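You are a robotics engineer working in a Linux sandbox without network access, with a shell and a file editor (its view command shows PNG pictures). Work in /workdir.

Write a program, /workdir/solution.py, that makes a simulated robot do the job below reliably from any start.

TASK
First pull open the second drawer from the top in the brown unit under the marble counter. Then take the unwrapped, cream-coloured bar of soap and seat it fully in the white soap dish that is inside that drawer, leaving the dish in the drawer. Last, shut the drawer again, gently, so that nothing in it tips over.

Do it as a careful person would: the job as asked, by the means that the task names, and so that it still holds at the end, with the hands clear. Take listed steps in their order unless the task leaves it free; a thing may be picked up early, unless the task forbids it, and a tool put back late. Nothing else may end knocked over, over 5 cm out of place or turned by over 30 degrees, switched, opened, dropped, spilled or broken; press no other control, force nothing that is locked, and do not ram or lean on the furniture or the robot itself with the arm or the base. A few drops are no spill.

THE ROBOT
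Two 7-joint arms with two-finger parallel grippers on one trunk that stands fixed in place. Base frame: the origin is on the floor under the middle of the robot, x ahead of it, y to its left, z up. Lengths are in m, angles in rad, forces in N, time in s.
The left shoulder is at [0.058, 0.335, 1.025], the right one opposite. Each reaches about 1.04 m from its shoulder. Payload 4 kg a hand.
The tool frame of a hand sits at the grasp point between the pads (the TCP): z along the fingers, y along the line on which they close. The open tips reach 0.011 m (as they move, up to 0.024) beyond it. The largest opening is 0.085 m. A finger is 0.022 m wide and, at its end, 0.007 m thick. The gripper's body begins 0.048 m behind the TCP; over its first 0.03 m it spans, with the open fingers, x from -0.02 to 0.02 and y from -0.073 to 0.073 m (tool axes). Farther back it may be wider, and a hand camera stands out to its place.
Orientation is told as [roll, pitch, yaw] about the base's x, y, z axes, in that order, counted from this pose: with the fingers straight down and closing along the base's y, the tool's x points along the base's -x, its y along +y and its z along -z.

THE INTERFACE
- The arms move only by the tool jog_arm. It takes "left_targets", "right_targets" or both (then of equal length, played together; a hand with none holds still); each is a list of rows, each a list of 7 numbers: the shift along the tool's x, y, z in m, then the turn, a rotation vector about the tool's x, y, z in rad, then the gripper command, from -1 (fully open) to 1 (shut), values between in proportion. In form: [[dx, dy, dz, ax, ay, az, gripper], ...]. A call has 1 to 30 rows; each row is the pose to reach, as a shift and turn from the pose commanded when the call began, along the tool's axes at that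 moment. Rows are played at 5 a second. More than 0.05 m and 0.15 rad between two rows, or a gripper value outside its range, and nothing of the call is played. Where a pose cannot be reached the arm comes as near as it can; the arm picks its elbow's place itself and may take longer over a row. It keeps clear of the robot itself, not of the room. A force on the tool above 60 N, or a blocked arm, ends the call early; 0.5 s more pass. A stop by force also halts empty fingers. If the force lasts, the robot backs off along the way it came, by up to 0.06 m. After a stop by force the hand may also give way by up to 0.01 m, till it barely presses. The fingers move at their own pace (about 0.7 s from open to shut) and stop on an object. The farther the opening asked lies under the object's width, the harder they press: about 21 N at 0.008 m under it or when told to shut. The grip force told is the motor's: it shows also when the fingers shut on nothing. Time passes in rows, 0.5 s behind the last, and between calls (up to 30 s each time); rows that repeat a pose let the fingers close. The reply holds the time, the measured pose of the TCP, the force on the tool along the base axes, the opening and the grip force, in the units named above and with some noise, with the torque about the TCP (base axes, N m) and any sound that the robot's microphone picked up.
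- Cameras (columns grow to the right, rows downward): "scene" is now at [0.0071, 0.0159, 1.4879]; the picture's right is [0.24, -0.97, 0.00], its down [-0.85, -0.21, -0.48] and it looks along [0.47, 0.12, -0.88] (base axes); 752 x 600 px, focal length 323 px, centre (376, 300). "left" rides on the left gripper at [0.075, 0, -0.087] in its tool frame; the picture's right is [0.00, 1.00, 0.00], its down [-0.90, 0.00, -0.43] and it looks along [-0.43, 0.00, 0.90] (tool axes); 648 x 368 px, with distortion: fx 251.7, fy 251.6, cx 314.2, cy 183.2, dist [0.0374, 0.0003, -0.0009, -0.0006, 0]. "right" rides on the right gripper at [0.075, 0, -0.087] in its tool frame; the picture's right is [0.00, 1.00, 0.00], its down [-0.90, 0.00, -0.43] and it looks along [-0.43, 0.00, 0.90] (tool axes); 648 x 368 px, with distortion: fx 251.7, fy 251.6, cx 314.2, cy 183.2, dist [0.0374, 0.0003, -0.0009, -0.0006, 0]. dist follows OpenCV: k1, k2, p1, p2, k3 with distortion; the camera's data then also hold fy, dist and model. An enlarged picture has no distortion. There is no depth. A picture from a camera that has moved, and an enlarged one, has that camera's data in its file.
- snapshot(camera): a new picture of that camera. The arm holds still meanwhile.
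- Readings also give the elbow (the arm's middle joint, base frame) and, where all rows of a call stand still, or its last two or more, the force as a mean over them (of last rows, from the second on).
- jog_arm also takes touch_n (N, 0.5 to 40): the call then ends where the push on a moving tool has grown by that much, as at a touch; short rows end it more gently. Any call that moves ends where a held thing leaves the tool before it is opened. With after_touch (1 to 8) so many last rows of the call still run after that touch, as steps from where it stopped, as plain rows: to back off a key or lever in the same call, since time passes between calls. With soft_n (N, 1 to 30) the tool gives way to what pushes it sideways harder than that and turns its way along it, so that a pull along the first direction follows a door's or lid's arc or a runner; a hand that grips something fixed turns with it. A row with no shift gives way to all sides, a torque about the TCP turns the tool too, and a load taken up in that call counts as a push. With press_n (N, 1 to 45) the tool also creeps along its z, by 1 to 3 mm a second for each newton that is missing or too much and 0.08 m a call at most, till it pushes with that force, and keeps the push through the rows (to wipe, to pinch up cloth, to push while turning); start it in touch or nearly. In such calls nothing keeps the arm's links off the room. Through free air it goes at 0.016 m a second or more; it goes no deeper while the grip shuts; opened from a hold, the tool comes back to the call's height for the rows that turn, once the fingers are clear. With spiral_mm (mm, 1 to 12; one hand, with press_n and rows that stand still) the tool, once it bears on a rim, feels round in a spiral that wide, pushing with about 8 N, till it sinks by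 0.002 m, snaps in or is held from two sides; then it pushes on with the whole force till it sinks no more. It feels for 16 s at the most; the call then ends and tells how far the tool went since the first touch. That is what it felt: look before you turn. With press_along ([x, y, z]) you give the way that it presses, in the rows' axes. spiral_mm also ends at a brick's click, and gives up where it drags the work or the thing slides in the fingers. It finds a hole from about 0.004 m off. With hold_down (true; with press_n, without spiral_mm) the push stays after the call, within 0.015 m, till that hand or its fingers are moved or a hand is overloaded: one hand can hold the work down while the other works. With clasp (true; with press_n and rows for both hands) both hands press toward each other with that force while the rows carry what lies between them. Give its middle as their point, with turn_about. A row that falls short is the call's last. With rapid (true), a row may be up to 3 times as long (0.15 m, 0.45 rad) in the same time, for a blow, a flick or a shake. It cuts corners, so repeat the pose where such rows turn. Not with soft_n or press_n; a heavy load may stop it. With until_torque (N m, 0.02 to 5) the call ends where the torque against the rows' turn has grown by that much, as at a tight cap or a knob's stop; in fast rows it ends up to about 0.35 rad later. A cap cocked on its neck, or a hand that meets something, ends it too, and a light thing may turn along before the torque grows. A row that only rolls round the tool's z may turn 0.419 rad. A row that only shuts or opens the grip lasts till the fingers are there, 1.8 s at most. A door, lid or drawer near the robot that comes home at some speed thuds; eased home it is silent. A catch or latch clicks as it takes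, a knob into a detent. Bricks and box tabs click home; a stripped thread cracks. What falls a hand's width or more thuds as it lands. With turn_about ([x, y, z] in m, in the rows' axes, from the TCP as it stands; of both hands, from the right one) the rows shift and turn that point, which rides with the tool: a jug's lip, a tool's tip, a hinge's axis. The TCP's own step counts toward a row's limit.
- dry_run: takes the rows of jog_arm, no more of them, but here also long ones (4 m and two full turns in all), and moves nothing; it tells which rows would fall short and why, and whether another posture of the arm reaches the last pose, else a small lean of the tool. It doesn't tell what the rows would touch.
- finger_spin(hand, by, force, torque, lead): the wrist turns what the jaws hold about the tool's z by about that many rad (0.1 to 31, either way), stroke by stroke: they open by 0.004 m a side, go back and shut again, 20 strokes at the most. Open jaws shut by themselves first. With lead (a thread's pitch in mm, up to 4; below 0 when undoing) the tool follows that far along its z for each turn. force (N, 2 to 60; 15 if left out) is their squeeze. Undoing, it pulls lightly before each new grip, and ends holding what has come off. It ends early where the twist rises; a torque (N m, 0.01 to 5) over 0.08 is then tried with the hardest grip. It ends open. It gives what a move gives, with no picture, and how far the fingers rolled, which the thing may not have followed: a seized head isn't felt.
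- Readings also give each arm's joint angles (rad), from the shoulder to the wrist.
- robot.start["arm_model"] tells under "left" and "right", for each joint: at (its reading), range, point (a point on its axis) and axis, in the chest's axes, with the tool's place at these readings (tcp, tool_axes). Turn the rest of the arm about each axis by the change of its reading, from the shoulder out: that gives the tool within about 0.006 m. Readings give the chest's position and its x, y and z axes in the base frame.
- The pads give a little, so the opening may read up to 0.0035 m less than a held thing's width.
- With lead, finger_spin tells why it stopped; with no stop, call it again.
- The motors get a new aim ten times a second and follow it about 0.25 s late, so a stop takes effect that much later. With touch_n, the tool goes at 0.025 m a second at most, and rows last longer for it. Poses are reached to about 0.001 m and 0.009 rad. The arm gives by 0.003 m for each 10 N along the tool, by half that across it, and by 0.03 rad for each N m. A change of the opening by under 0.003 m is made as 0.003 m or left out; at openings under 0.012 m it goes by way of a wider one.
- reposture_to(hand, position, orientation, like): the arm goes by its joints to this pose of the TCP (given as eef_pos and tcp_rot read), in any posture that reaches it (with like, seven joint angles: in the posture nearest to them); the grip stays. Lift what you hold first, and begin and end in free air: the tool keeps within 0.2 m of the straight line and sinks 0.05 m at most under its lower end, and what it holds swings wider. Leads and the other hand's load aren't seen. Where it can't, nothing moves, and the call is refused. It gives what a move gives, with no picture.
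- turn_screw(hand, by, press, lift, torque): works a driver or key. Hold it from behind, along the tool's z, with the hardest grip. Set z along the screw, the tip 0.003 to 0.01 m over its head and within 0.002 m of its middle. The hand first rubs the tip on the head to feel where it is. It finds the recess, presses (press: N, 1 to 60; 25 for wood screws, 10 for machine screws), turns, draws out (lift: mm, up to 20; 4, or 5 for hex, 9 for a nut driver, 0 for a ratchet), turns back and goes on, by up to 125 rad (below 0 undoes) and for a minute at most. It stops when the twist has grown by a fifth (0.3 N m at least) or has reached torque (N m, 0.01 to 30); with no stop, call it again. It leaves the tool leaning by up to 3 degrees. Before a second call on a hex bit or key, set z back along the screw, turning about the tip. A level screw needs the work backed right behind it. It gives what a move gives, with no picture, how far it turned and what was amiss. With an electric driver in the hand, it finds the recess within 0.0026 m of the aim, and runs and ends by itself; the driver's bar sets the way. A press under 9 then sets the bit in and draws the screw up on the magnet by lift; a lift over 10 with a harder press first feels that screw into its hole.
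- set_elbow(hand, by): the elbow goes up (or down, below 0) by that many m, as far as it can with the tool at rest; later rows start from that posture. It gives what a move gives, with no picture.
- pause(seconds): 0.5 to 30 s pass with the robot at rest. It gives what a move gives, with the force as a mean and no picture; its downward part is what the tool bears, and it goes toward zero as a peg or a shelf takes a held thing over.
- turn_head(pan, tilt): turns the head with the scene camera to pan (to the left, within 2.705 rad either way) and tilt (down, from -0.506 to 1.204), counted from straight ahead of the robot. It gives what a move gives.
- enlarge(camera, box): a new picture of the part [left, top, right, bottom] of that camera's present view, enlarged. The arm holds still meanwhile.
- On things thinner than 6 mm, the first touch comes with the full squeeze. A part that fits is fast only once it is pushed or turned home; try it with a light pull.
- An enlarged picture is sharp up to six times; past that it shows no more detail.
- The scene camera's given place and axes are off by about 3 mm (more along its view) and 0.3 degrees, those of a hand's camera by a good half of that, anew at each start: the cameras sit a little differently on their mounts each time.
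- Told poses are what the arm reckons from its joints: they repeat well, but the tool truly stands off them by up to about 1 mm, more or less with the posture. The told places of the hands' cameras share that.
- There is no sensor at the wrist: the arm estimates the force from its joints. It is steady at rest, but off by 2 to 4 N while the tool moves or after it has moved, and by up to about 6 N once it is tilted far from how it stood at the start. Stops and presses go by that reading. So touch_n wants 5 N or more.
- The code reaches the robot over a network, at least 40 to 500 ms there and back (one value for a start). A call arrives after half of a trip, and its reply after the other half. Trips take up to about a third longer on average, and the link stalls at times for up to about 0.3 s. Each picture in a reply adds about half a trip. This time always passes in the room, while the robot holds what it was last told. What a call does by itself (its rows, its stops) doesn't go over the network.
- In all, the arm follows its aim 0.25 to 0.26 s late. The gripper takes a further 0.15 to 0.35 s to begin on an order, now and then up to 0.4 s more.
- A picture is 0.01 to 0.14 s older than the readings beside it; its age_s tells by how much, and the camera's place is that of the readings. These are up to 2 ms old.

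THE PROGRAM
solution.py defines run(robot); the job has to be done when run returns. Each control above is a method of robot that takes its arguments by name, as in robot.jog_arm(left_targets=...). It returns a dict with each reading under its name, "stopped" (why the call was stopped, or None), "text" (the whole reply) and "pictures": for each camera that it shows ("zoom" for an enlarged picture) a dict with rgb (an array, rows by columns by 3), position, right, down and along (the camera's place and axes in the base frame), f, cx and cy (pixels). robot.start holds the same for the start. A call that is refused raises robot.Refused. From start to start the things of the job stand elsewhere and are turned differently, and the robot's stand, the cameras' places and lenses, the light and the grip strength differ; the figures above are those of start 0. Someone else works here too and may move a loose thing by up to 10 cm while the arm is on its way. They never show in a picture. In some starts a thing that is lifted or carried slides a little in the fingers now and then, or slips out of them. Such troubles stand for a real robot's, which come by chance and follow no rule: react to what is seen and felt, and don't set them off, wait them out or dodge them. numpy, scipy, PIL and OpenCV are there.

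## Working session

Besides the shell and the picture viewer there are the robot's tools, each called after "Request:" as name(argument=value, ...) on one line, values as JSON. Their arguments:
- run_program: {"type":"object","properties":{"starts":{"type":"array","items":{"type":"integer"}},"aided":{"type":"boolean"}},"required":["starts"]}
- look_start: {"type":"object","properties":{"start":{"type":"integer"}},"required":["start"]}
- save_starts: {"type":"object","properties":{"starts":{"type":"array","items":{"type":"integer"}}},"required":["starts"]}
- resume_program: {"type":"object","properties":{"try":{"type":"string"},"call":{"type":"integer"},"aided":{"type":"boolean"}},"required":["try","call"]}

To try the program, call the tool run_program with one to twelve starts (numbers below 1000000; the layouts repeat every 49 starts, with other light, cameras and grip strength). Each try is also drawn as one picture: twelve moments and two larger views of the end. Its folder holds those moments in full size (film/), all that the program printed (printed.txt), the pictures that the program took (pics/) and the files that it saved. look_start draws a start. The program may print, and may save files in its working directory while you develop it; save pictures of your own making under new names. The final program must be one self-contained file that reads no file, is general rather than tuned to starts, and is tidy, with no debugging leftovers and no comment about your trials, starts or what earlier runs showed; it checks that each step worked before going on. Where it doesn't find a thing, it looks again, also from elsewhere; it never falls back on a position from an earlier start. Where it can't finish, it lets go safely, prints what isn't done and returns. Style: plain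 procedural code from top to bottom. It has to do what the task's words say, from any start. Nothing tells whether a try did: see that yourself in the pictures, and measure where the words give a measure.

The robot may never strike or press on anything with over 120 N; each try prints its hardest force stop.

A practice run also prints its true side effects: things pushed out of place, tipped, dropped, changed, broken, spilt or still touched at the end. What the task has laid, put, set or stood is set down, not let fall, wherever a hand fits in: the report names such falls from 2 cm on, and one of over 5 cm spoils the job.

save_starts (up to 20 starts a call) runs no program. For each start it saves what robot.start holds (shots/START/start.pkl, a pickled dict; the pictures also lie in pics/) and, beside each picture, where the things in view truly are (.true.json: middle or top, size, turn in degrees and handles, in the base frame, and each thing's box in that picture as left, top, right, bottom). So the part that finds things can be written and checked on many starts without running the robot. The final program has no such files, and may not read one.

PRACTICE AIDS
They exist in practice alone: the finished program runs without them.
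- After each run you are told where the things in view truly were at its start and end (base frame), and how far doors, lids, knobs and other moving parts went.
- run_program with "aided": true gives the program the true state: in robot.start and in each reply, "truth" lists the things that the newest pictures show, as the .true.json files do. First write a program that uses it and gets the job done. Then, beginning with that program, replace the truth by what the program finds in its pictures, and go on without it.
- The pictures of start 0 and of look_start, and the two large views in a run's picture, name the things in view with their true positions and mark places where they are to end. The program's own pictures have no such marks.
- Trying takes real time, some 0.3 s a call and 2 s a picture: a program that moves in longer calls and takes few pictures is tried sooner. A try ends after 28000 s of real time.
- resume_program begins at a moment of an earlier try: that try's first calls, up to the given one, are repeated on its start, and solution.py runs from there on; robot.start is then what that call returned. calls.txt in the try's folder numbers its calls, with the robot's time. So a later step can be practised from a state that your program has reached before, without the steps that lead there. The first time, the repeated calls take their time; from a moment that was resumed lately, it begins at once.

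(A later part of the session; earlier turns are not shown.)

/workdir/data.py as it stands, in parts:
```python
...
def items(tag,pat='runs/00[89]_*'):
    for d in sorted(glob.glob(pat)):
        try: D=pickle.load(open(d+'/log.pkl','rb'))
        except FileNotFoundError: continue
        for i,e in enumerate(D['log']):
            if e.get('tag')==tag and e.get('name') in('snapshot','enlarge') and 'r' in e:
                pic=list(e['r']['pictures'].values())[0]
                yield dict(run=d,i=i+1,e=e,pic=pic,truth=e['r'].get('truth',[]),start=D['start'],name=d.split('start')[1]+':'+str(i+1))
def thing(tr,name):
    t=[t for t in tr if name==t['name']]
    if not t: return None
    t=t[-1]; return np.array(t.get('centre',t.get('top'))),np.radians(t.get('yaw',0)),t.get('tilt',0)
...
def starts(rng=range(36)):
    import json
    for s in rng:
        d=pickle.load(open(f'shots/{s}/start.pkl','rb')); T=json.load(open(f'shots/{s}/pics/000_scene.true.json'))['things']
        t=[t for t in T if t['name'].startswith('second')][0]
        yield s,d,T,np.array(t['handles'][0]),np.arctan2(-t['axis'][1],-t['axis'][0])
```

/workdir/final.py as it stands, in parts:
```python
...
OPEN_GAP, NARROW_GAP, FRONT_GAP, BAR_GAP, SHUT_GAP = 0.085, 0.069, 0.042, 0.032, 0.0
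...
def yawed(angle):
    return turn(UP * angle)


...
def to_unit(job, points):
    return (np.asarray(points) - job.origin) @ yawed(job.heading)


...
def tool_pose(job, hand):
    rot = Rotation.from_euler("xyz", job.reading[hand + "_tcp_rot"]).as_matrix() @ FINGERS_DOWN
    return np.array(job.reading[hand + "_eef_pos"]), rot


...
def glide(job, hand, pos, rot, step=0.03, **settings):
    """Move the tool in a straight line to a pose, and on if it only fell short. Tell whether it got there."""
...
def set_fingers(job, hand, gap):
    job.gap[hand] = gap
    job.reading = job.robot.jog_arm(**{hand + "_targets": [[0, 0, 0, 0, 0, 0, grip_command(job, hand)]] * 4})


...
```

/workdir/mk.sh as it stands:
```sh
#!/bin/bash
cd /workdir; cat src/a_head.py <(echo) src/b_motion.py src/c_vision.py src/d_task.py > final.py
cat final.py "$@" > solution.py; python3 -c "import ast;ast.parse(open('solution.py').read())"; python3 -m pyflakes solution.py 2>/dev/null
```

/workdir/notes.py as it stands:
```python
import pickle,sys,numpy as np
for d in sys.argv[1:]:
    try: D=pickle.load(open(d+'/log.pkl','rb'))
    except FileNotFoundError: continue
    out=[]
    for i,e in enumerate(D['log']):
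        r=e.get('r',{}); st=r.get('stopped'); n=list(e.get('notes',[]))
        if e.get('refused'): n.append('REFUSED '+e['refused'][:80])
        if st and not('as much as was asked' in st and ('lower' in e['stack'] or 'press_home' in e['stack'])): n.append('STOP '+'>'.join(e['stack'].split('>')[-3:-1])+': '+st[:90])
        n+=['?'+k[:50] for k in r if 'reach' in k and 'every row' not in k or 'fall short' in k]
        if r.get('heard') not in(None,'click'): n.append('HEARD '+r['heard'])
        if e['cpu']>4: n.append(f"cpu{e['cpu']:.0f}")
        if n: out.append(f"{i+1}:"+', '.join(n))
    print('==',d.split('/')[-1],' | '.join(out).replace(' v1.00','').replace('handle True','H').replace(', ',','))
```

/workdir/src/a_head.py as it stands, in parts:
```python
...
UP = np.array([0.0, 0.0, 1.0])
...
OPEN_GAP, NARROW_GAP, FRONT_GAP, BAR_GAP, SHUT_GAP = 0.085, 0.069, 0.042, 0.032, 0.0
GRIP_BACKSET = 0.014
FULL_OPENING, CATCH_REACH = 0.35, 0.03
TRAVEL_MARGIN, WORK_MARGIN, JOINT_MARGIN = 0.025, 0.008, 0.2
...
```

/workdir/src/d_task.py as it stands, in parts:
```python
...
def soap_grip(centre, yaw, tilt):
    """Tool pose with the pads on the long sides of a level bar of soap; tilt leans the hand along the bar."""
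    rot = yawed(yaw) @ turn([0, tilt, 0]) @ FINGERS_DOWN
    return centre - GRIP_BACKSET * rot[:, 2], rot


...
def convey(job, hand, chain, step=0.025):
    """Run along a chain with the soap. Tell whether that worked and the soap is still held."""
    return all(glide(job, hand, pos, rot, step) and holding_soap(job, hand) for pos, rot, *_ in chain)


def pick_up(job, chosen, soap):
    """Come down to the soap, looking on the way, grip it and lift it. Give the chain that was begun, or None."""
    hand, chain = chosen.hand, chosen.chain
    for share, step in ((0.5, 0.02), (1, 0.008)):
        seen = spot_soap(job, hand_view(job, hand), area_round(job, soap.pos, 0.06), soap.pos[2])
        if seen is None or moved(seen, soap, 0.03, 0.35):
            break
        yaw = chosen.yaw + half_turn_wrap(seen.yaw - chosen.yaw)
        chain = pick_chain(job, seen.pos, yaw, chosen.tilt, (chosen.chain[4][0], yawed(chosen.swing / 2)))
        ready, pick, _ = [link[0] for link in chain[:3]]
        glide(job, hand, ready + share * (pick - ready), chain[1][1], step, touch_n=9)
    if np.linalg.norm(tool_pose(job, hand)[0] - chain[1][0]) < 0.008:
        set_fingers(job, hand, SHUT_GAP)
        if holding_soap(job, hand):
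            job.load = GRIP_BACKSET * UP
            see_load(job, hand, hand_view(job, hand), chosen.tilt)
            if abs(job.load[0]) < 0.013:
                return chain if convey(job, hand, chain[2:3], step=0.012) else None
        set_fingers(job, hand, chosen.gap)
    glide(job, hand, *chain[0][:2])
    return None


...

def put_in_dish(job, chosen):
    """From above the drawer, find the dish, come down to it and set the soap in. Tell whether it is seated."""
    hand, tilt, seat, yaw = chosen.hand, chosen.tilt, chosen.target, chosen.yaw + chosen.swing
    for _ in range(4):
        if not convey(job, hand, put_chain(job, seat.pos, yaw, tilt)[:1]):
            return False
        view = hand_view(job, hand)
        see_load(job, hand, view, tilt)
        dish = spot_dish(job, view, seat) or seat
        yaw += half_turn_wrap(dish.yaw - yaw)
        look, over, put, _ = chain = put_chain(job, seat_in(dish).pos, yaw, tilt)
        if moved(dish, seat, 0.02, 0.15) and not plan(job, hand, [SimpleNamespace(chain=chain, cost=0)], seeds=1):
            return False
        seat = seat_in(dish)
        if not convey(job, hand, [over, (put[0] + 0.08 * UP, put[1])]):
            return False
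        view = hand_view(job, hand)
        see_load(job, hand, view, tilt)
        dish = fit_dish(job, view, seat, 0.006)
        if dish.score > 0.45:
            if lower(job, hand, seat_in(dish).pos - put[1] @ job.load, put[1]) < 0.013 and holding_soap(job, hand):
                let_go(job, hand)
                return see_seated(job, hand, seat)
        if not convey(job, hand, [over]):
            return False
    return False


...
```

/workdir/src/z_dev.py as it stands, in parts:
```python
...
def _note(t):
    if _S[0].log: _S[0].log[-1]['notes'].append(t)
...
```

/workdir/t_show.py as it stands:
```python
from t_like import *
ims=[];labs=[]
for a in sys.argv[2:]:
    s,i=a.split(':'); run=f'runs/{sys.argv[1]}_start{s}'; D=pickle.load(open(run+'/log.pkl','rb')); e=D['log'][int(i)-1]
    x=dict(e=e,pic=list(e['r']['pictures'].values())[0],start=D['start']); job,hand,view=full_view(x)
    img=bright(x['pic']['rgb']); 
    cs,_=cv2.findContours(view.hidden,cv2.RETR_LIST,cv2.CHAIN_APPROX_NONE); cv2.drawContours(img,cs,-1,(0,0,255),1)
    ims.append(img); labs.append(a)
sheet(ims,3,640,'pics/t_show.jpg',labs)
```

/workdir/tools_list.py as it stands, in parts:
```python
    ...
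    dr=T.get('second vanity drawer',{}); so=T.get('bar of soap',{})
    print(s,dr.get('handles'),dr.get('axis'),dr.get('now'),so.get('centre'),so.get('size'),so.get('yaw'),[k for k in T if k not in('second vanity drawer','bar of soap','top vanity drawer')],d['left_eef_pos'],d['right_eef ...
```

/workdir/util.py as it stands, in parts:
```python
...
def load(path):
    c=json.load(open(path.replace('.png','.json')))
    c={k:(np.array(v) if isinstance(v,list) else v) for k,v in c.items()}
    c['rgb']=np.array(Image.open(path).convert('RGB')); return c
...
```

```bash
cd /workdir && cat runs/017_*/printed.txt; python3 notes.py runs/017_* | sed -E 's/[0-9]+:[lr] grip[^|]*\| [0-9]+:H [^|]*(\||$)//g; s/ tilt([0-3])( |,)/\2/g'
```

```text
== 017_start17   29:dish none (in view) | 31:dish s0.67 e[-2,1] 1d | 32:soap none (in view) | 34:soap s0.89 e[3,0] -1d L0.53 | 38:l tilt-35 relay | 39:soap s0.75 e[2,0] -1d L0.37 | 41:soap s0.64 e[3,1] -3d L0.26 | 44:load [4,0,11] true [-2,0,16] | 49:lower 0.8 | 53:dish s0.68 e[-2,1] 1d | 54:soap s0.91 v0.86 e[3,-1] -2d L0.50 | 57:r tilt20 | 58:soap s0.76 e[0,-1] -3d L0.38 | 60:soap s0.74 e[-1,-1] -1d L0.34 | 63:load [-2,0,13] true [1,-1,15] | 67:load [0,0,14] true [1,0,16] tilt5,dish s0.69 v0.69 e[-2,0] 2d | 70:load [0,0,14] true [-3,1,22] tilt6,hover s0.83 v0.27 e[-1,0] 1d | 72:lower 8.1 | 76:dish s0.75 e[-1,0] -1d,soap s0.84 e[0,2] 1d L0.26,seated True |  
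== 017_start18   31:dish s0.81 v0.39 e[1,-2] 0d | 32:soap s0.83 e[0,2] -1d L0.36 | 37:l | 38:soap s0.79 e[-1,1] 0d L0.39 | 40:soap s0.77 e[-1,0] 2d L0.38 | 43:load [1,0,14] true [-1,-1,15] | 47:load [1,0,14] true [0,1,14],dish s0.59 v0.68 e[2,-2] -1d | 50:load [0,0,14] true [-1,0,15],hover s0.64 v0.43 e[2,-1] 0d | 52:lower 0.5 | 56:dish s0.53 e[0,0] 1d,soap s0.85 e[-2,1] 0d L0.26,seated True |  
== 017_start19  17:dish s0.65 e[-3,-2] 0d | 18:soap s0.92 e[-4,2] 1d L0.35 | 20:l tilt20 | 21:soap s0.79 e[-1,1] -0d L0.42 | 23:soap s0.81 e[-2,0] -0d L0.40 | 26:load [-2,0,13] true [-2,1,14] | 30:load [0,0,14] true [-1,1,14],dish s0.69 v0.68 e[0,1] 1d | 33:load [-1,0,14] true [-1,1,15],hover s0.75 v0.27 e[2,-1] 0d | 35:lower 0.1 | 39:dish s0.70 e[1,0] 1d,soap s0.84 e[-1,-2] 0d L0.32,seated True | 
== 017_start2  16:dish s0.69 e[-6,1] -0d | 17:soap s0.89 e[-9,-9] 4d L0.59 | 20:l tilt-35 relay | 21:soap s0.73 e[3,0] 1d L0.44 | 23:soap s0.70 e[2,-2] 4d L0.36 | 26:load [-1,0,15] true [-1,-1,16] | 31:lower 3.2 | 35:dish s0.67 v0.67 e[-7,1] 0d | 36:soap none (in view) | 37:soap none (in view) | 40:soap s0.88 e[8,-1] -0d L0.63 | 45:r tilt20 | 46:soap s0.80 e[2,0] -1d L0.43 | 48:soap s0.77 e[-2,0] -1d L0.49 | 51:load [-1,0,14] true [2,0,15] | 55:load [0,0,14] true [0,0,17] tilt4,dish s0.66 v0.62 e[2,0] 1d | 58:load [0,0,14] true [0,-1,17] tilt4,hover s0.81 v0.28 e[1,0] 1d | 60:lower 1.5 | 64:dish s0.80 e[0,0] 0d,soap s0.85 e[0,1] -1d L0.43,seated True | 
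== 017_start20  17:dish s0.56 e[-6,1] 0d | 18:soap s0.87 e[-4,1] 5d L0.51 | 20:l tilt10 | 21:soap s0.74 e[2,-1] -2d L0.31 | 23:soap s0.73 e[0,0] 0d L0.27 | 26:load [1,0,14] true [1,-1,15] | 30:load [2,0,14] true [-1,0,27] tilt6,dish s0.50 v0.60 e[0,-4] -0d | 33:load [4,0,15] true [-1,0,27] tilt7,hover s0.51 v0.32 e[0,-3] 0d | 35:lower 12.2 | 39:dish s0.60 e[0,-3] 0d,soap s0.83 e[3,-3] 2d L0.41,seated True | 
== 017_start21  17:dish s0.74 e[7,-3] -0d | 18:soap s0.91 e[-4,-11] 1d L0.71 | 20:l | 21:soap s0.83 e[2,0] -1d L0.37 | 23:soap s0.80 e[2,0] -1d L0.27 | 26:load [2,0,14] true [2,0,14] | 30:load [3,0,14] true [2,0,19] tilt5,dish s0.71 v0.67 e[1,2] -0d | 33:load [5,0,14] true [2,0,19] tilt5,hover s0.72 v0.38 e[2,1] -1d | 35:lower 4.4 | 39:dish s0.69 e[-1,2] -0d,soap s0.81 e[0,3] -2d L0.39,seated True | 
== 017_start22  17:dish s0.77 e[-5,-3] 0d | 18:soap s0.89 e[-5,-8] 2d L0.74 | 22:l tilt-35 relay | 23:soap s0.80 e[1,0] 1d L0.51 | 25:soap s0.78 e[1,1] 1d L0.26 | 27:dish s0.76 e[-5,-3] -0d | 28:soap s0.87 e[-5,-8] 1d L0.70 | 31:l tilt50 relay | 32:soap s0.87 e[-3,0] 2d L0.76 | 34:soap s0.85 e[-4,0] 1d L0.69 | 37:load [-1,0,13] true [-3,0,12] tilt4 | 42:lower 0.9 | 46:dish s0.76 e[-4,-3] -0d | 47:soap s0.89 e[-1,2] -1d L0.65 | 49:l | 50:soap s0.83 e[-2,-1] -1d L0.37 | 52:soap s0.77 e[-1,0] -1d L0.26 | 55:load [-1,0,14] true [-1,0,15] | 59:load [-3,0,14] true [-4,-1,15],dish s0.77 v0.73 e[3,1] 0d | 62:load [-1,0,14] true [-1,1,15],hover s0.84 v0.44 e[2,1] -1d | 64:lower 0.1 | 68:dish s0.69 e[1,1] -1d,soap s0.85 e[1,-1] 0d L0.31,seated True | 
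== 017_start23  18:dish s0.71 e[1,-2] -0d | 19:soap s0.91 e[2,-4] -2d L0.55 | 21:l tilt20 | 22:soap s0.81 e[2,0] -1d L0.42 | 24:soap s0.79 e[2,0] 1d L0.34 | 27:load [0,0,14] true [3,0,16] | 31:load [-1,0,14] true [2,0,16],dish s0.59 v0.67 e[1,-1] -0d | 34:load [0,0,14] true [3,-1,15],hover s0.75 v0.28 e[3,0] 2d | 36:lower -0.1 | 40:dish s0.82 e[3,0] -0d,soap s0.84 e[2,2] 1d L0.50,seated True | 
== 017_start3  17:dish s0.71 e[-1,7] -1d | 18:soap s0.89 e[-1,-6] -1d L0.67 | 20:l | 21:soap s0.84 e[-1,4] 1d L0.41 | 23:soap none (in view) | 25:dish s0.76 e[-1,7] -1d | 26:soap s0.71 e[7,-6] -3d L0.48 | 28:l tilt-10 | 29:soap s0.81 e[3,0] 1d L0.39 | 31:soap s0.74 e[5,1] 0d L0.35 | 34:load [1,0,14] true [5,0,14] | 38:load [3,0,13] true [6,-1,13],dish s0.75 v0.80 e[-2,0] 1d | 41:load [3,0,13] true [7,0,14],hover s0.78 v0.48 e[-3,-1] -0d | 43:lower 0.5 | 47:dish s0.64 e[-3,0] -2d,soap s0.85 e[-1,-2] -1d L0.36,seated True | 
== 017_start6   29:dish none (in view) | 31:dish s0.65 e[2,0] -0d | 32:soap none (in view) | 35:soap s0.86 e[-4,2] -0d L0.61 | 39:l | 40:soap s0.83 e[3,-3] 0d L0.30 | 42:soap s0.85 e[2,-3] -1d L0.23 | 45:load [-2,0,14] true [-4,0,14] tilt4 | 49:load [0,0,14] true [-4,0,19] tilt6,dish s0.67 v0.70 e[0,0] -1d | 52:load [2,0,14] true [-3,0,19] tilt6,hover s0.62 v0.43 e[0,0] -1d | 54:lower 5.2 | 58:dish s0.70 e[-2,-1] -1d,soap s0.81 e[-1,-1] 2d L0.53,seated True |  
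== 017_start8  17:dish s0.61 e[4,2] -1d | 18:soap s0.87 e[2,1] -0d L0.58 | 20:l | 21:soap s0.85 e[3,3] -0d L0.42 | 23:soap s0.77 e[2,3] -0d L0.35 | 26:load [1,0,14] true [-3,0,15] tilt4 | 30:load [0,0,14] true [-2,1,15] tilt4,dish s0.75 v0.68 e[4,3] -0d | 33:load [0,0,14] true [-3,0,15] tilt4,hover s0.84 v0.42 e[2,4] -1d | 35:lower 0.8 | 39:dish s0.71 e[4,3] -0d,soap s0.80 e[2,5] 0d L0.44,seated True | 
== 017_start9  18:dish s0.75 e[-1,-2] 0d | 19:soap s0.80 e[2,-4] -1d L0.62 | 24:l tilt-10 | 25:soap s0.80 e[0,1] -2d L0.52 | 27:soap s0.70 e[1,1] 0d L0.40 | 30:load [-1,0,14] true [-3,0,15] | 31:STOP convey>glide: stopped in row 3 (left hand): the held thing left the tool; the commanded pose is now the  | 35:dish s0.74 e[-1,-2] 0d | 36:soap s0.80 e[3,-2] 6d L0.53 | 38:l tilt-10 | 39:soap s0.76 e[1,1] -1d L0.52 | 41:soap s0.71 e[1,1] -1d L0.39 | 44:load [0,0,14] true [-1,0,15] | 48:load [1,0,14] true [-1,0,17] tilt4,dish s0.69 e[1,2] -0d | 51:load [1,0,14] true [0,0,16] tilt4,hover s0.83 v0.50 e[-1,1] -1d | 53:lower 1.7 | 57:dish s0.73 e[0,1] -0d,soap s0.85 e[1,-1] -1d L0.27,seated True | 
```

```bash
cd /workdir && python3 showlog.py 22-27 runs/017_start22; python3 showlog.py 28-33 runs/017_start9; python3 - <<'E'
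from data import *
for s,calls in((22,range(19,35)),(3,range(18,32))):
    D=pickle.load(open(f'runs/017_start{s}/log.pkl','rb'))
    print(s,[(i,np.round(t[0],3).tolist(),round(np.degrees(t[1])),t[2]) for i in calls for t in [thing(D['log'][i-1].get('r',{}).get('truth',[]),'bar of soap')] if t and D['log'][i-1]['r'].get('pictures')])
E
python3 t_show.py 017 22:23 22:25 3:23 20:30 20:33 20:39
```

```text
== runs/017_start22 cpu max 2.0
22 dry_r seat_soap>begin>can_follow   
23 snaps carry>pick_up>hand_view   
24 jog_a pick_up>glide>jog t60 l [0.846, 0.172, 0.811] F[-0.6, 0.6, -0.1] g0.0851 o0.339   
25 snaps carry>pick_up>hand_view   
26 jog_a pick_up>glide>jog t62 l [0.833, 0.196, 0.849] F[-1.0, -0.4, 2.3] g0.0851 o0.339   
27 enlar find_dish>views_of>scene_view   
== runs/017_start9 cpu max 2.0
28 jog_a pick_up>glide>jog t59 l [0.752, 0.501, 0.777] F[0.7, 0.3, 0.2] g0.0851 o0.346   
29 jog_a carry>pick_up>set_fingers t61 l [0.752, 0.501, 0.777] F[0.4, 0.3, 0.3] g0.0542 o0.346   
30 snaps carry>pick_up>hand_view   
31 jog_a convey>glide>jog t64 l [0.753, 0.502, 0.807] F[-1.0, 1.0, -0.4] g0.0311 o0.346  stopped in row 3 (left hand): the held thing left the tool; the commanded pose is now the measured one 
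32 jog_a carry>let_go>set_fingers t67 l [0.754, 0.501, 0.807] F[-1.1, 1.2, 0.0] g0.0644 o0.346   
33 jog_a let_go>glide>jog t68 l [0.752, 0.502, 0.846] F[-0.1, 1.7, -0.1] g0.0644 o0.346   
22 [(23, [0.864, 0.143, 0.763], 119, 0), (25, [0.886, 0.098, 0.763], 118, 0), (27, [0.886, 0.098, 0.763], 118, 0), (28, [0.886, 0.098, 0.763], 118, 0), (32, [0.886, 0.098, 0.763], 118, 0), (34, [0.886, 0.098, 0.763], 118, 0)]
3 [(18, [0.715, 0.467, 0.763], -129, 0), (21, [0.715, 0.467, 0.763], -129, 0), (23, [0.767, 0.411, 0.763], -124, 0), (25, [0.767, 0.411, 0.763], -124, 0), (26, [0.767, 0.411, 0.763], -124, 0), (29, [0.767, 0.411, 0.763], -124, 0), (31, [0.767, 0.411, 0.763], -124, 0)]
```

View /workdir/pics/t_show.jpg

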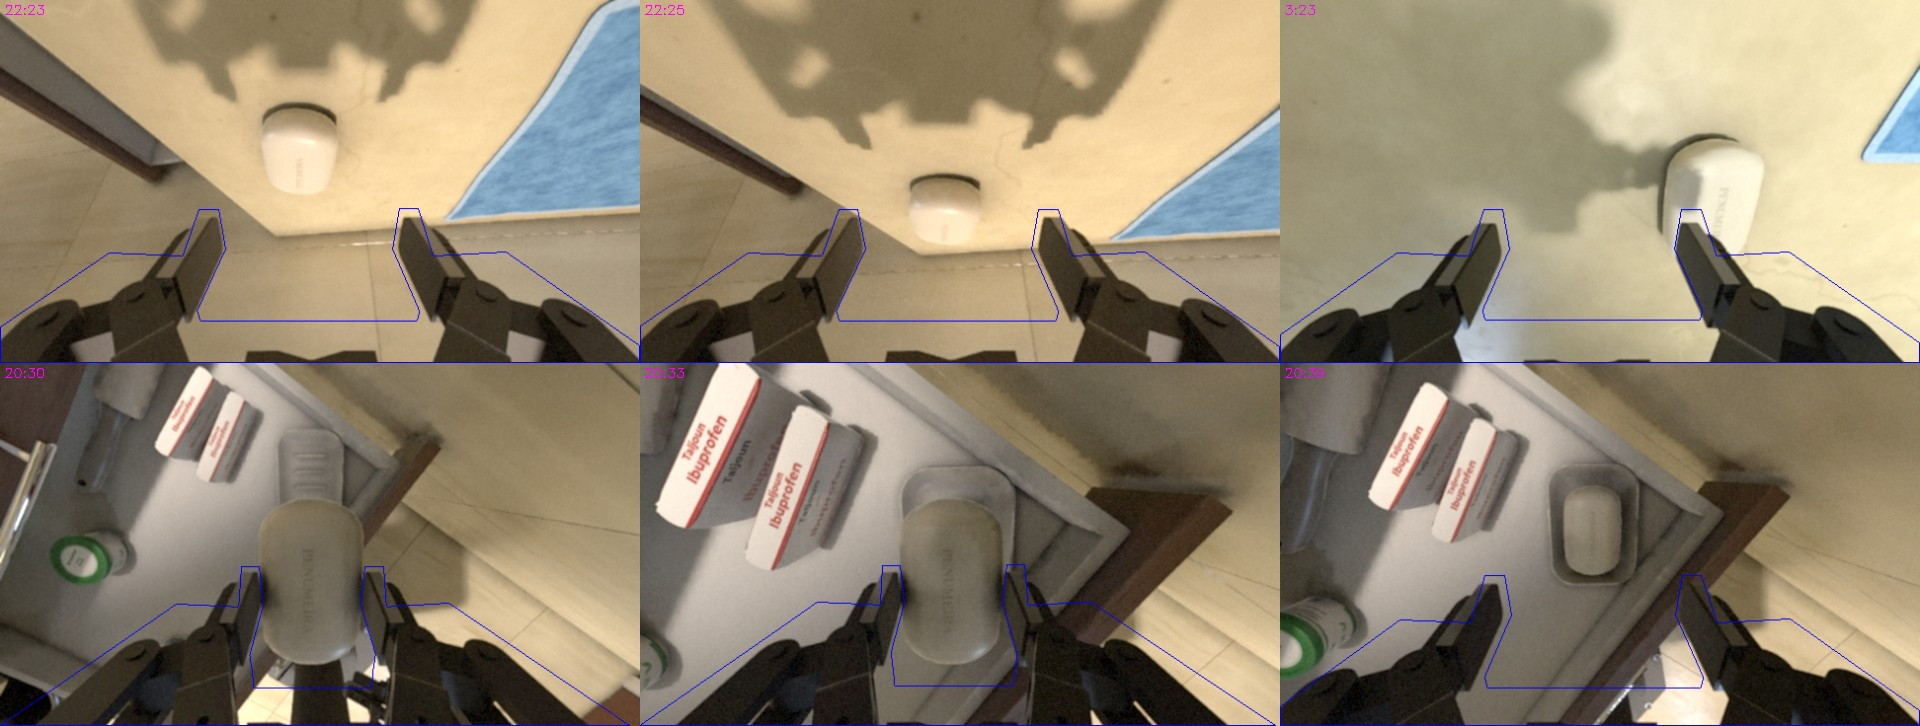

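```bash
cd /workdir && sed -i 's/put\[1\]) < 0.013 and/put[1]) < 0.02 and/' src/d_task.py && echo 'GRIP_BACKSET=0.009' > /tmp/x.py && ./mk.sh src/z_dev.py /tmp/x.py
```

```text
(no output)
```

Request:
run_program(starts=[9,20,21], aided=true)

```text
start 9: the program ran to its end; ended at 123 s after 61 calls; force stops 0; side effects: none; picture: runs/018_start9/film.png
truly, at the start (base frame, m): second vanity drawer middle [0.941, 0.47, 0.538], slid to 0.0 (shut 0.0, open 0.575); bar of soap middle [0.756, 0.5, 0.763], turned -36.0 degrees
truly, at the end (base frame, m): second vanity drawer middle [0.941, 0.47, 0.538], slid to 0.0 (shut 0.0, open 0.575); bar of soap middle [0.835, 0.428, 0.555], turned -31.0 degrees; soap dish middle [0.832, 0.429, 0.542], turned -30.0 degrees; lid middle [0.725, 0.495, 0.578], turned -45.0 degrees; top vanity drawer middle [0.941, 0.47, 0.653], slid to 0.0 (shut 0.0, open 0.575); medicine box middle [1.036, 0.312, 0.561], turned -40.0 degrees; lid middle [0.923, 0.538, 0.578], turned -45.0 degrees; medicine box middle [1.068, 0.343, 0.561], turned -48.0 degrees; third vanity drawer middle [0.941, 0.47, 0.423], slid to 0.0 (shut 0.0, open 0.575); clay mask jar middle [0.923, 0.538, 0.555], turned -45.0 degrees
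truly, parts that move: second vanity drawer slides from 0 (shut) to 575 (open) mm: 0 at the start, 0 to 345 on the way, 0 at the end; top vanity drawer slides from 0 (shut) to 575 (open) mm: 0 at the start, 0 to 0 on the way, 0 at the end; third vanity drawer slides from 0 (shut) to 575 (open) mm: 0 at the start, 0 to 0 on the way, 0 at the end; bottom vanity drawer slides from 0 (shut) to 575 (open) mm: 0 at the start, 0 to 0 on the way, 0 at the end

start 20: the program ran to its end; ended at 131 s after 55 calls; force stops 0; side effects: none; picture: runs/018_start20/film.png
truly, at the start (base frame, m): second vanity drawer middle [0.87, 0.4, 0.538], slid to 0.0 (shut 0.0, open 0.575); bar of soap middle [0.735, 0.217, 0.763], turned 159.0 degrees; top vanity drawer middle [0.87, 0.4, 0.653], slid to 0.0 (shut 0.0, open 0.575)
truly, at the end (base frame, m): second vanity drawer middle [0.87, 0.4, 0.538], slid to 0.0 (shut 0.0, open 0.575); bar of soap middle [0.9, 0.15, 0.555], turned 170.0 degrees; lid middle [0.655, 0.425, 0.578], turned -45.0 degrees; soap dish middle [0.903, 0.149, 0.542], turned -11.0 degrees; top vanity drawer middle [0.87, 0.4, 0.653], slid to 0.0 (shut 0.0, open 0.575); medicine box middle [0.966, 0.241, 0.561], turned -40.0 degrees; lid middle [0.853, 0.467, 0.578], turned -45.0 degrees; medicine box middle [0.998, 0.273, 0.561], turned -48.0 degrees; third vanity drawer middle [0.87, 0.4, 0.423], slid to 0.0 (shut 0.0, open 0.575); clay mask jar middle [0.853, 0.467, 0.555], turned -45.0 degrees
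truly, parts that move: second vanity drawer slides from 0 (shut) to 575 (open) mm: 0 at the start, 0 to 340.3 on the way, 0 at the end; top vanity drawer slides from 0 (shut) to 575 (open) mm: 0 at the start, 0 to 0 on the way, 0 at the end; third vanity drawer slides from 0 (shut) to 575 (open) mm: 0 at the start, 0 to 0 on the way, 0 at the end; bottom vanity drawer slides from 0 (shut) to 575 (open) mm: 0 at the start, 0 to 0 on the way, 0 at the end

start 21: the program ran to its end; ended at 114 s after 55 calls; force stops 0; side effects: none; picture: runs/018_start21/film.png
truly, at the start (base frame, m): second vanity drawer middle [0.941, 0.328, 0.538], slid to 0.0 (shut 0.0, open 0.575); bar of soap middle [0.739, 0.357, 0.763], turned -177.0 degrees
truly, at the end (base frame, m): second vanity drawer middle [0.941, 0.328, 0.538], slid to 0.0 (shut 0.0, open 0.575); bar of soap middle [0.861, 0.234, 0.555], turned 110.0 degrees; soap dish middle [0.862, 0.233, 0.542], turned -70.0 degrees; lid middle [0.725, 0.354, 0.578], turned -45.0 degrees; body butter jar middle [0.725, 0.354, 0.555], turned -45.0 degrees; medicine box middle [1.037, 0.17, 0.561], turned -40.0 degrees; top vanity drawer middle [0.941, 0.328, 0.653], slid to 0.0 (shut 0.0, open 0.575); medicine box middle [1.068, 0.202, 0.561], turned -48.0 degrees; lid middle [0.923, 0.396, 0.578], turned -45.0 degrees; third vanity drawer middle [0.941, 0.328, 0.423], slid to 0.0 (shut 0.0, open 0.575); clay mask jar middle [0.923, 0.396, 0.555], turned -45.0 degrees
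truly, parts that move: second vanity drawer slides from 0 (shut) to 575 (open) mm: 0 at the start, 0 to 339.2 on the way, 0 at the end; top vanity drawer slides from 0 (shut) to 575 (open) mm: 0 at the start, 0 to 0 on the way, 0 at the end; third vanity drawer slides from 0 (shut) to 575 (open) mm: 0 at the start, 0 to 0 on the way, 0 at the end; bottom vanity drawer slides from 0 (shut) to 575 (open) mm: 0 at the start, 0 to 0 on the way, 0 at the end
```

```bash
cd /workdir && cat > nn.sh <<'E'
#!/bin/bash
cd /workdir; cat runs/$1_*/printed.txt; python3 notes.py runs/$1_* | sed -E 's/[0-9]+:[lr] grip[^|]*\| [0-9]+:H [^|]*(\||$)//g; s/ tilt([0-3])( |,)/\2/g'
E
chmod +x nn.sh; ./nn.sh 018
```

```text
== 018_start20  17:dish s0.58 e[-6,1] 1d | 18:soap s0.87 e[-5,1] 5d L0.52 | 20:l tilt10 | 21:soap s0.76 e[0,0] -1d L0.30 | 23:soap s0.73 e[2,-1] -2d L0.27 | 26:load [-2,0,9] true [2,0,10] tilt5 | 30:load [2,0,9] true [1,1,15] tilt6,dish none (in view) | 33:load [3,0,10] true [2,-1,15] tilt6,hover s0.54 v0.29 e[2,-3] -1d | 35:lower 4.9 | 39:dish s0.62 e[0,-2] 0d,soap s0.78 e[4,-3] 1d L0.37,seated True | 
== 018_start21  17:dish s0.72 e[7,-4] -0d | 18:soap s0.91 e[-4,-11] 2d L0.71 | 20:l | 21:soap s0.82 e[3,0] -2d L0.36 | 23:soap s0.79 e[2,0] -1d L0.26 | 26:load [3,0,9] true [3,0,9] | 30:load [2,0,9] true [2,-1,9],dish s0.74 v0.70 e[0,1] -0d | 33:load [3,0,9] true [2,0,9],hover s0.69 v0.40 e[1,1] -0d | 35:lower -1.2 | 39:dish s0.67 e[-2,1] -1d,soap s0.82 e[0,3] -2d L0.39,seated True | 
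== 018_start9  18:dish s0.80 e[-1,-3] -1d | 19:soap s0.82 e[3,0] -6d L0.53 | 24:l tilt-10 | 25:soap s0.78 e[1,1] -2d L0.51 | 27:soap s0.72 e[1,1] -1d L0.41 | 30:load [-1,0,9] true [-2,0,10] | 34:load [-1,0,9] true [-3,-1,10],dish s0.67 e[1,1] -1d | 37:load [-1,0,9] true [-2,0,10] tilt4,hover s0.83 v0.51 e[-2,1] -0d | 39:lower 0.4 | 43:dish s0.73 e[0,0] -0d,soap s0.85 e[1,-1] -1d L0.27,seated True | 
```

```bash
cd /workdir && python3 - <<'E'
def sub(path,a,b):
    s=open(path).read(); assert s.count(a)==1,(path,a,s.count(a)); open(path,'w').write(s.replace(a,b))
d='src/d_task.py'
sub('src/a_head.py','GRIP_BACKSET = 0.014\n','')
sub(d,'''    """Tool pose with the pads on the long sides of a level bar of soap; tilt leans the hand along the bar."""
''','''    """Tool pose with the pads low on the long sides of a level bar of soap; tilt leans the hand along the bar."""
''')
sub(d,'return centre - GRIP_BACKSET * rot[:, 2], rot','return centre - (0.008 + 0.004 * abs(tilt)) * rot[:, 2], rot')
sub(d,'job.load = GRIP_BACKSET * UP','job.load = (seen.pos - chain[1][0]) @ chain[1][1]')
from data import *
import glob
for r in sorted(glob.glob('runs/01[678]_*')):
    D=pickle.load(open(r+'/log.pkl','rb')); L=D['log']
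    a=[thing(e['r']['truth'],'soap dish') for e in L if e['tag']=='put_in_dish' and e['name']=='snapshot']; b=[thing(e['r']['truth'],'soap dish') for e in L if e['tag']=='see_seated' and e['name']=='snapshot']
    a=[x for x in a if x]; b=[x for x in b if x]
    print(r[5:],np.round((b[-1][0]-a[-1][0])*1000).astype(int).tolist(),end='; ')
E
sed -n '/^def pick_up/,/^def lower/p' src/d_task.py
```

```text
016_start1 [0, 0, 0]; 016_start10 [0, 0, 0]; 016_start11 [3, 1, 0]; 016_start12 [0, 0, 0]; 016_start13 [0, 0, 0]; 016_start14 [2, 1, 0]; 016_start15 [0, 0, 0]; 016_start16 [0, 0, 0]; 016_start26 [0, 0, 0]; 016_start4 [0, 0, 0]; 016_start5 [0, 0, 0]; 016_start7 [0, 0, 0]; 017_start17 [0, 0, 0]; 017_start18 [0, 0, 0]; 017_start19 [0, 0, 0]; 017_start2 [0, 0, 0]; 017_start20 [0, 0, 0]; 017_start21 [0, 0, 0]; 017_start22 [0, 0, 0]; 017_start23 [0, 0, 0]; 017_start3 [0, 0, 0]; 017_start6 [0, 0, 0]; 017_start8 [-1, 1, 0]; 017_start9 [0, 0, 0]; 018_start20 [0, 2, 0]; 018_start21 [-1, 0, 0]; 018_start9 [-1, 0, 0]; def pick_up(job, chosen, soap):
    """Come down to the soap, looking on the way, grip it and lift it. Give the chain that was begun, or None."""
    hand, chain = chosen.hand, chosen.chain
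    for share, step in ((0.5, 0.02), (1, 0.008)):
        seen = spot_soap(job, hand_view(job, hand), area_round(job, soap.pos, 0.06), soap.pos[2])
        if seen is None or moved(seen, soap, 0.03, 0.35):
            break
        yaw = chosen.yaw + half_turn_wrap(seen.yaw - chosen.yaw)
        chain = pick_chain(job, seen.pos, yaw, chosen.tilt, (chosen.chain[4][0], yawed(chosen.swing / 2)))
        ready, pick, _ = [link[0] for link in chain[:3]]
        glide(job, hand, ready + share * (pick - ready), chain[1][1], step, touch_n=9)
    if np.linalg.norm(tool_pose(job, hand)[0] - chain[1][0]) < 0.008:
        set_fingers(job, hand, SHUT_GAP)
        if holding_soap(job, hand):
            job.load = (seen.pos - chain[1][0]) @ chain[1][1]
            see_load(job, hand, hand_view(job, hand), chosen.tilt)
            if abs(job.load[0]) < 0.013:
                return chain if convey(job, hand, chain[2:3], step=0.012) else None
        set_fingers(job, hand, chosen.gap)
    glide(job, hand, *chain[0][:2])
    return None


def lower(job, hand, pos, rot):
```

```bash
cd /workdir && cat > mkfault.py <<'E'
import sys,pickle
sc={}
for a in sys.argv[1:]:
    s,f=a.split('='); sc[tuple(pickle.load(open(f'shots/{s}/start.pkl','rb'))['left_eef_pos'])]=f.split(',')
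open('/tmp/x.py','w').write('_SC='+repr(sc)+'''
_done=set()
def _once(job,name):
    f=[f for f in _SC.get(tuple(job.robot.start['left_eef_pos']),[]) if f.split(':')[0]==name and f not in _done]
    if f: _done.add(f[0]); _note('FAULT '+f[0]); return [float(v) for v in f[0].split(':')[1:]] or True
_run2=run
def run(robot): _done.clear(); _run2(robot)
_sl=see_load
def see_load(job,hand,view,tilt):
    _sl(job,hand,view,tilt); p,R=tool_pose(job,hand)
    if to_unit(job,p)[0]<0.02 and job.gap[hand]==SHUT_GAP and _sys._getframe(1).f_code.co_name=='put_in_dish':
        f=_once(job,'drop' if p[2]>0.75 else 'lowdrop')
        if f:
            glide(job,hand,p+yawed(job.heading)@[f[0],f[1],0],R); set_fingers(job,hand,0.066); set_fingers(job,hand,SHUT_GAP)
_fd=find_dish
def find_dish(job):
    d=_fd(job); f=_once(job,'dish')
    if f: d.pos=d.pos+yawed(job.heading)@[f[0],f[1],0]; d.yaw+=f[2]
    return d
_pd=put_in_dish
def put_in_dish(job,chosen):
    if _once(job,'back'):
        convey(job,chosen.hand,chosen.chain[4:5]); return False
    return _pd(job,chosen)
_su=spot_unit
def spot_unit(job):
    r=_su(job)
    if _once(job,'unit'): return False
    f=_once(job,'origin')
    if f: job.origin=job.origin+yawed(job.heading)@[f[0],f[1],0]
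    return r
''')
E
python3 mkfault.py 24=drop:0:0 25=drop:0.02:0.07 27=drop:-0.03:-0.05 28=lowdrop:0.0:0.035 29=lowdrop:0:0 30=drop:0.0:0.09 31=dish:0.03:0.08:0.4 32=back 33=unit:1,unit:2 34=origin:0.018:-0.018 35=lowdrop:-0.03:0.02 && ./mk.sh src/z_dev.py /tmp/x.py
```

```text
(no output)
```

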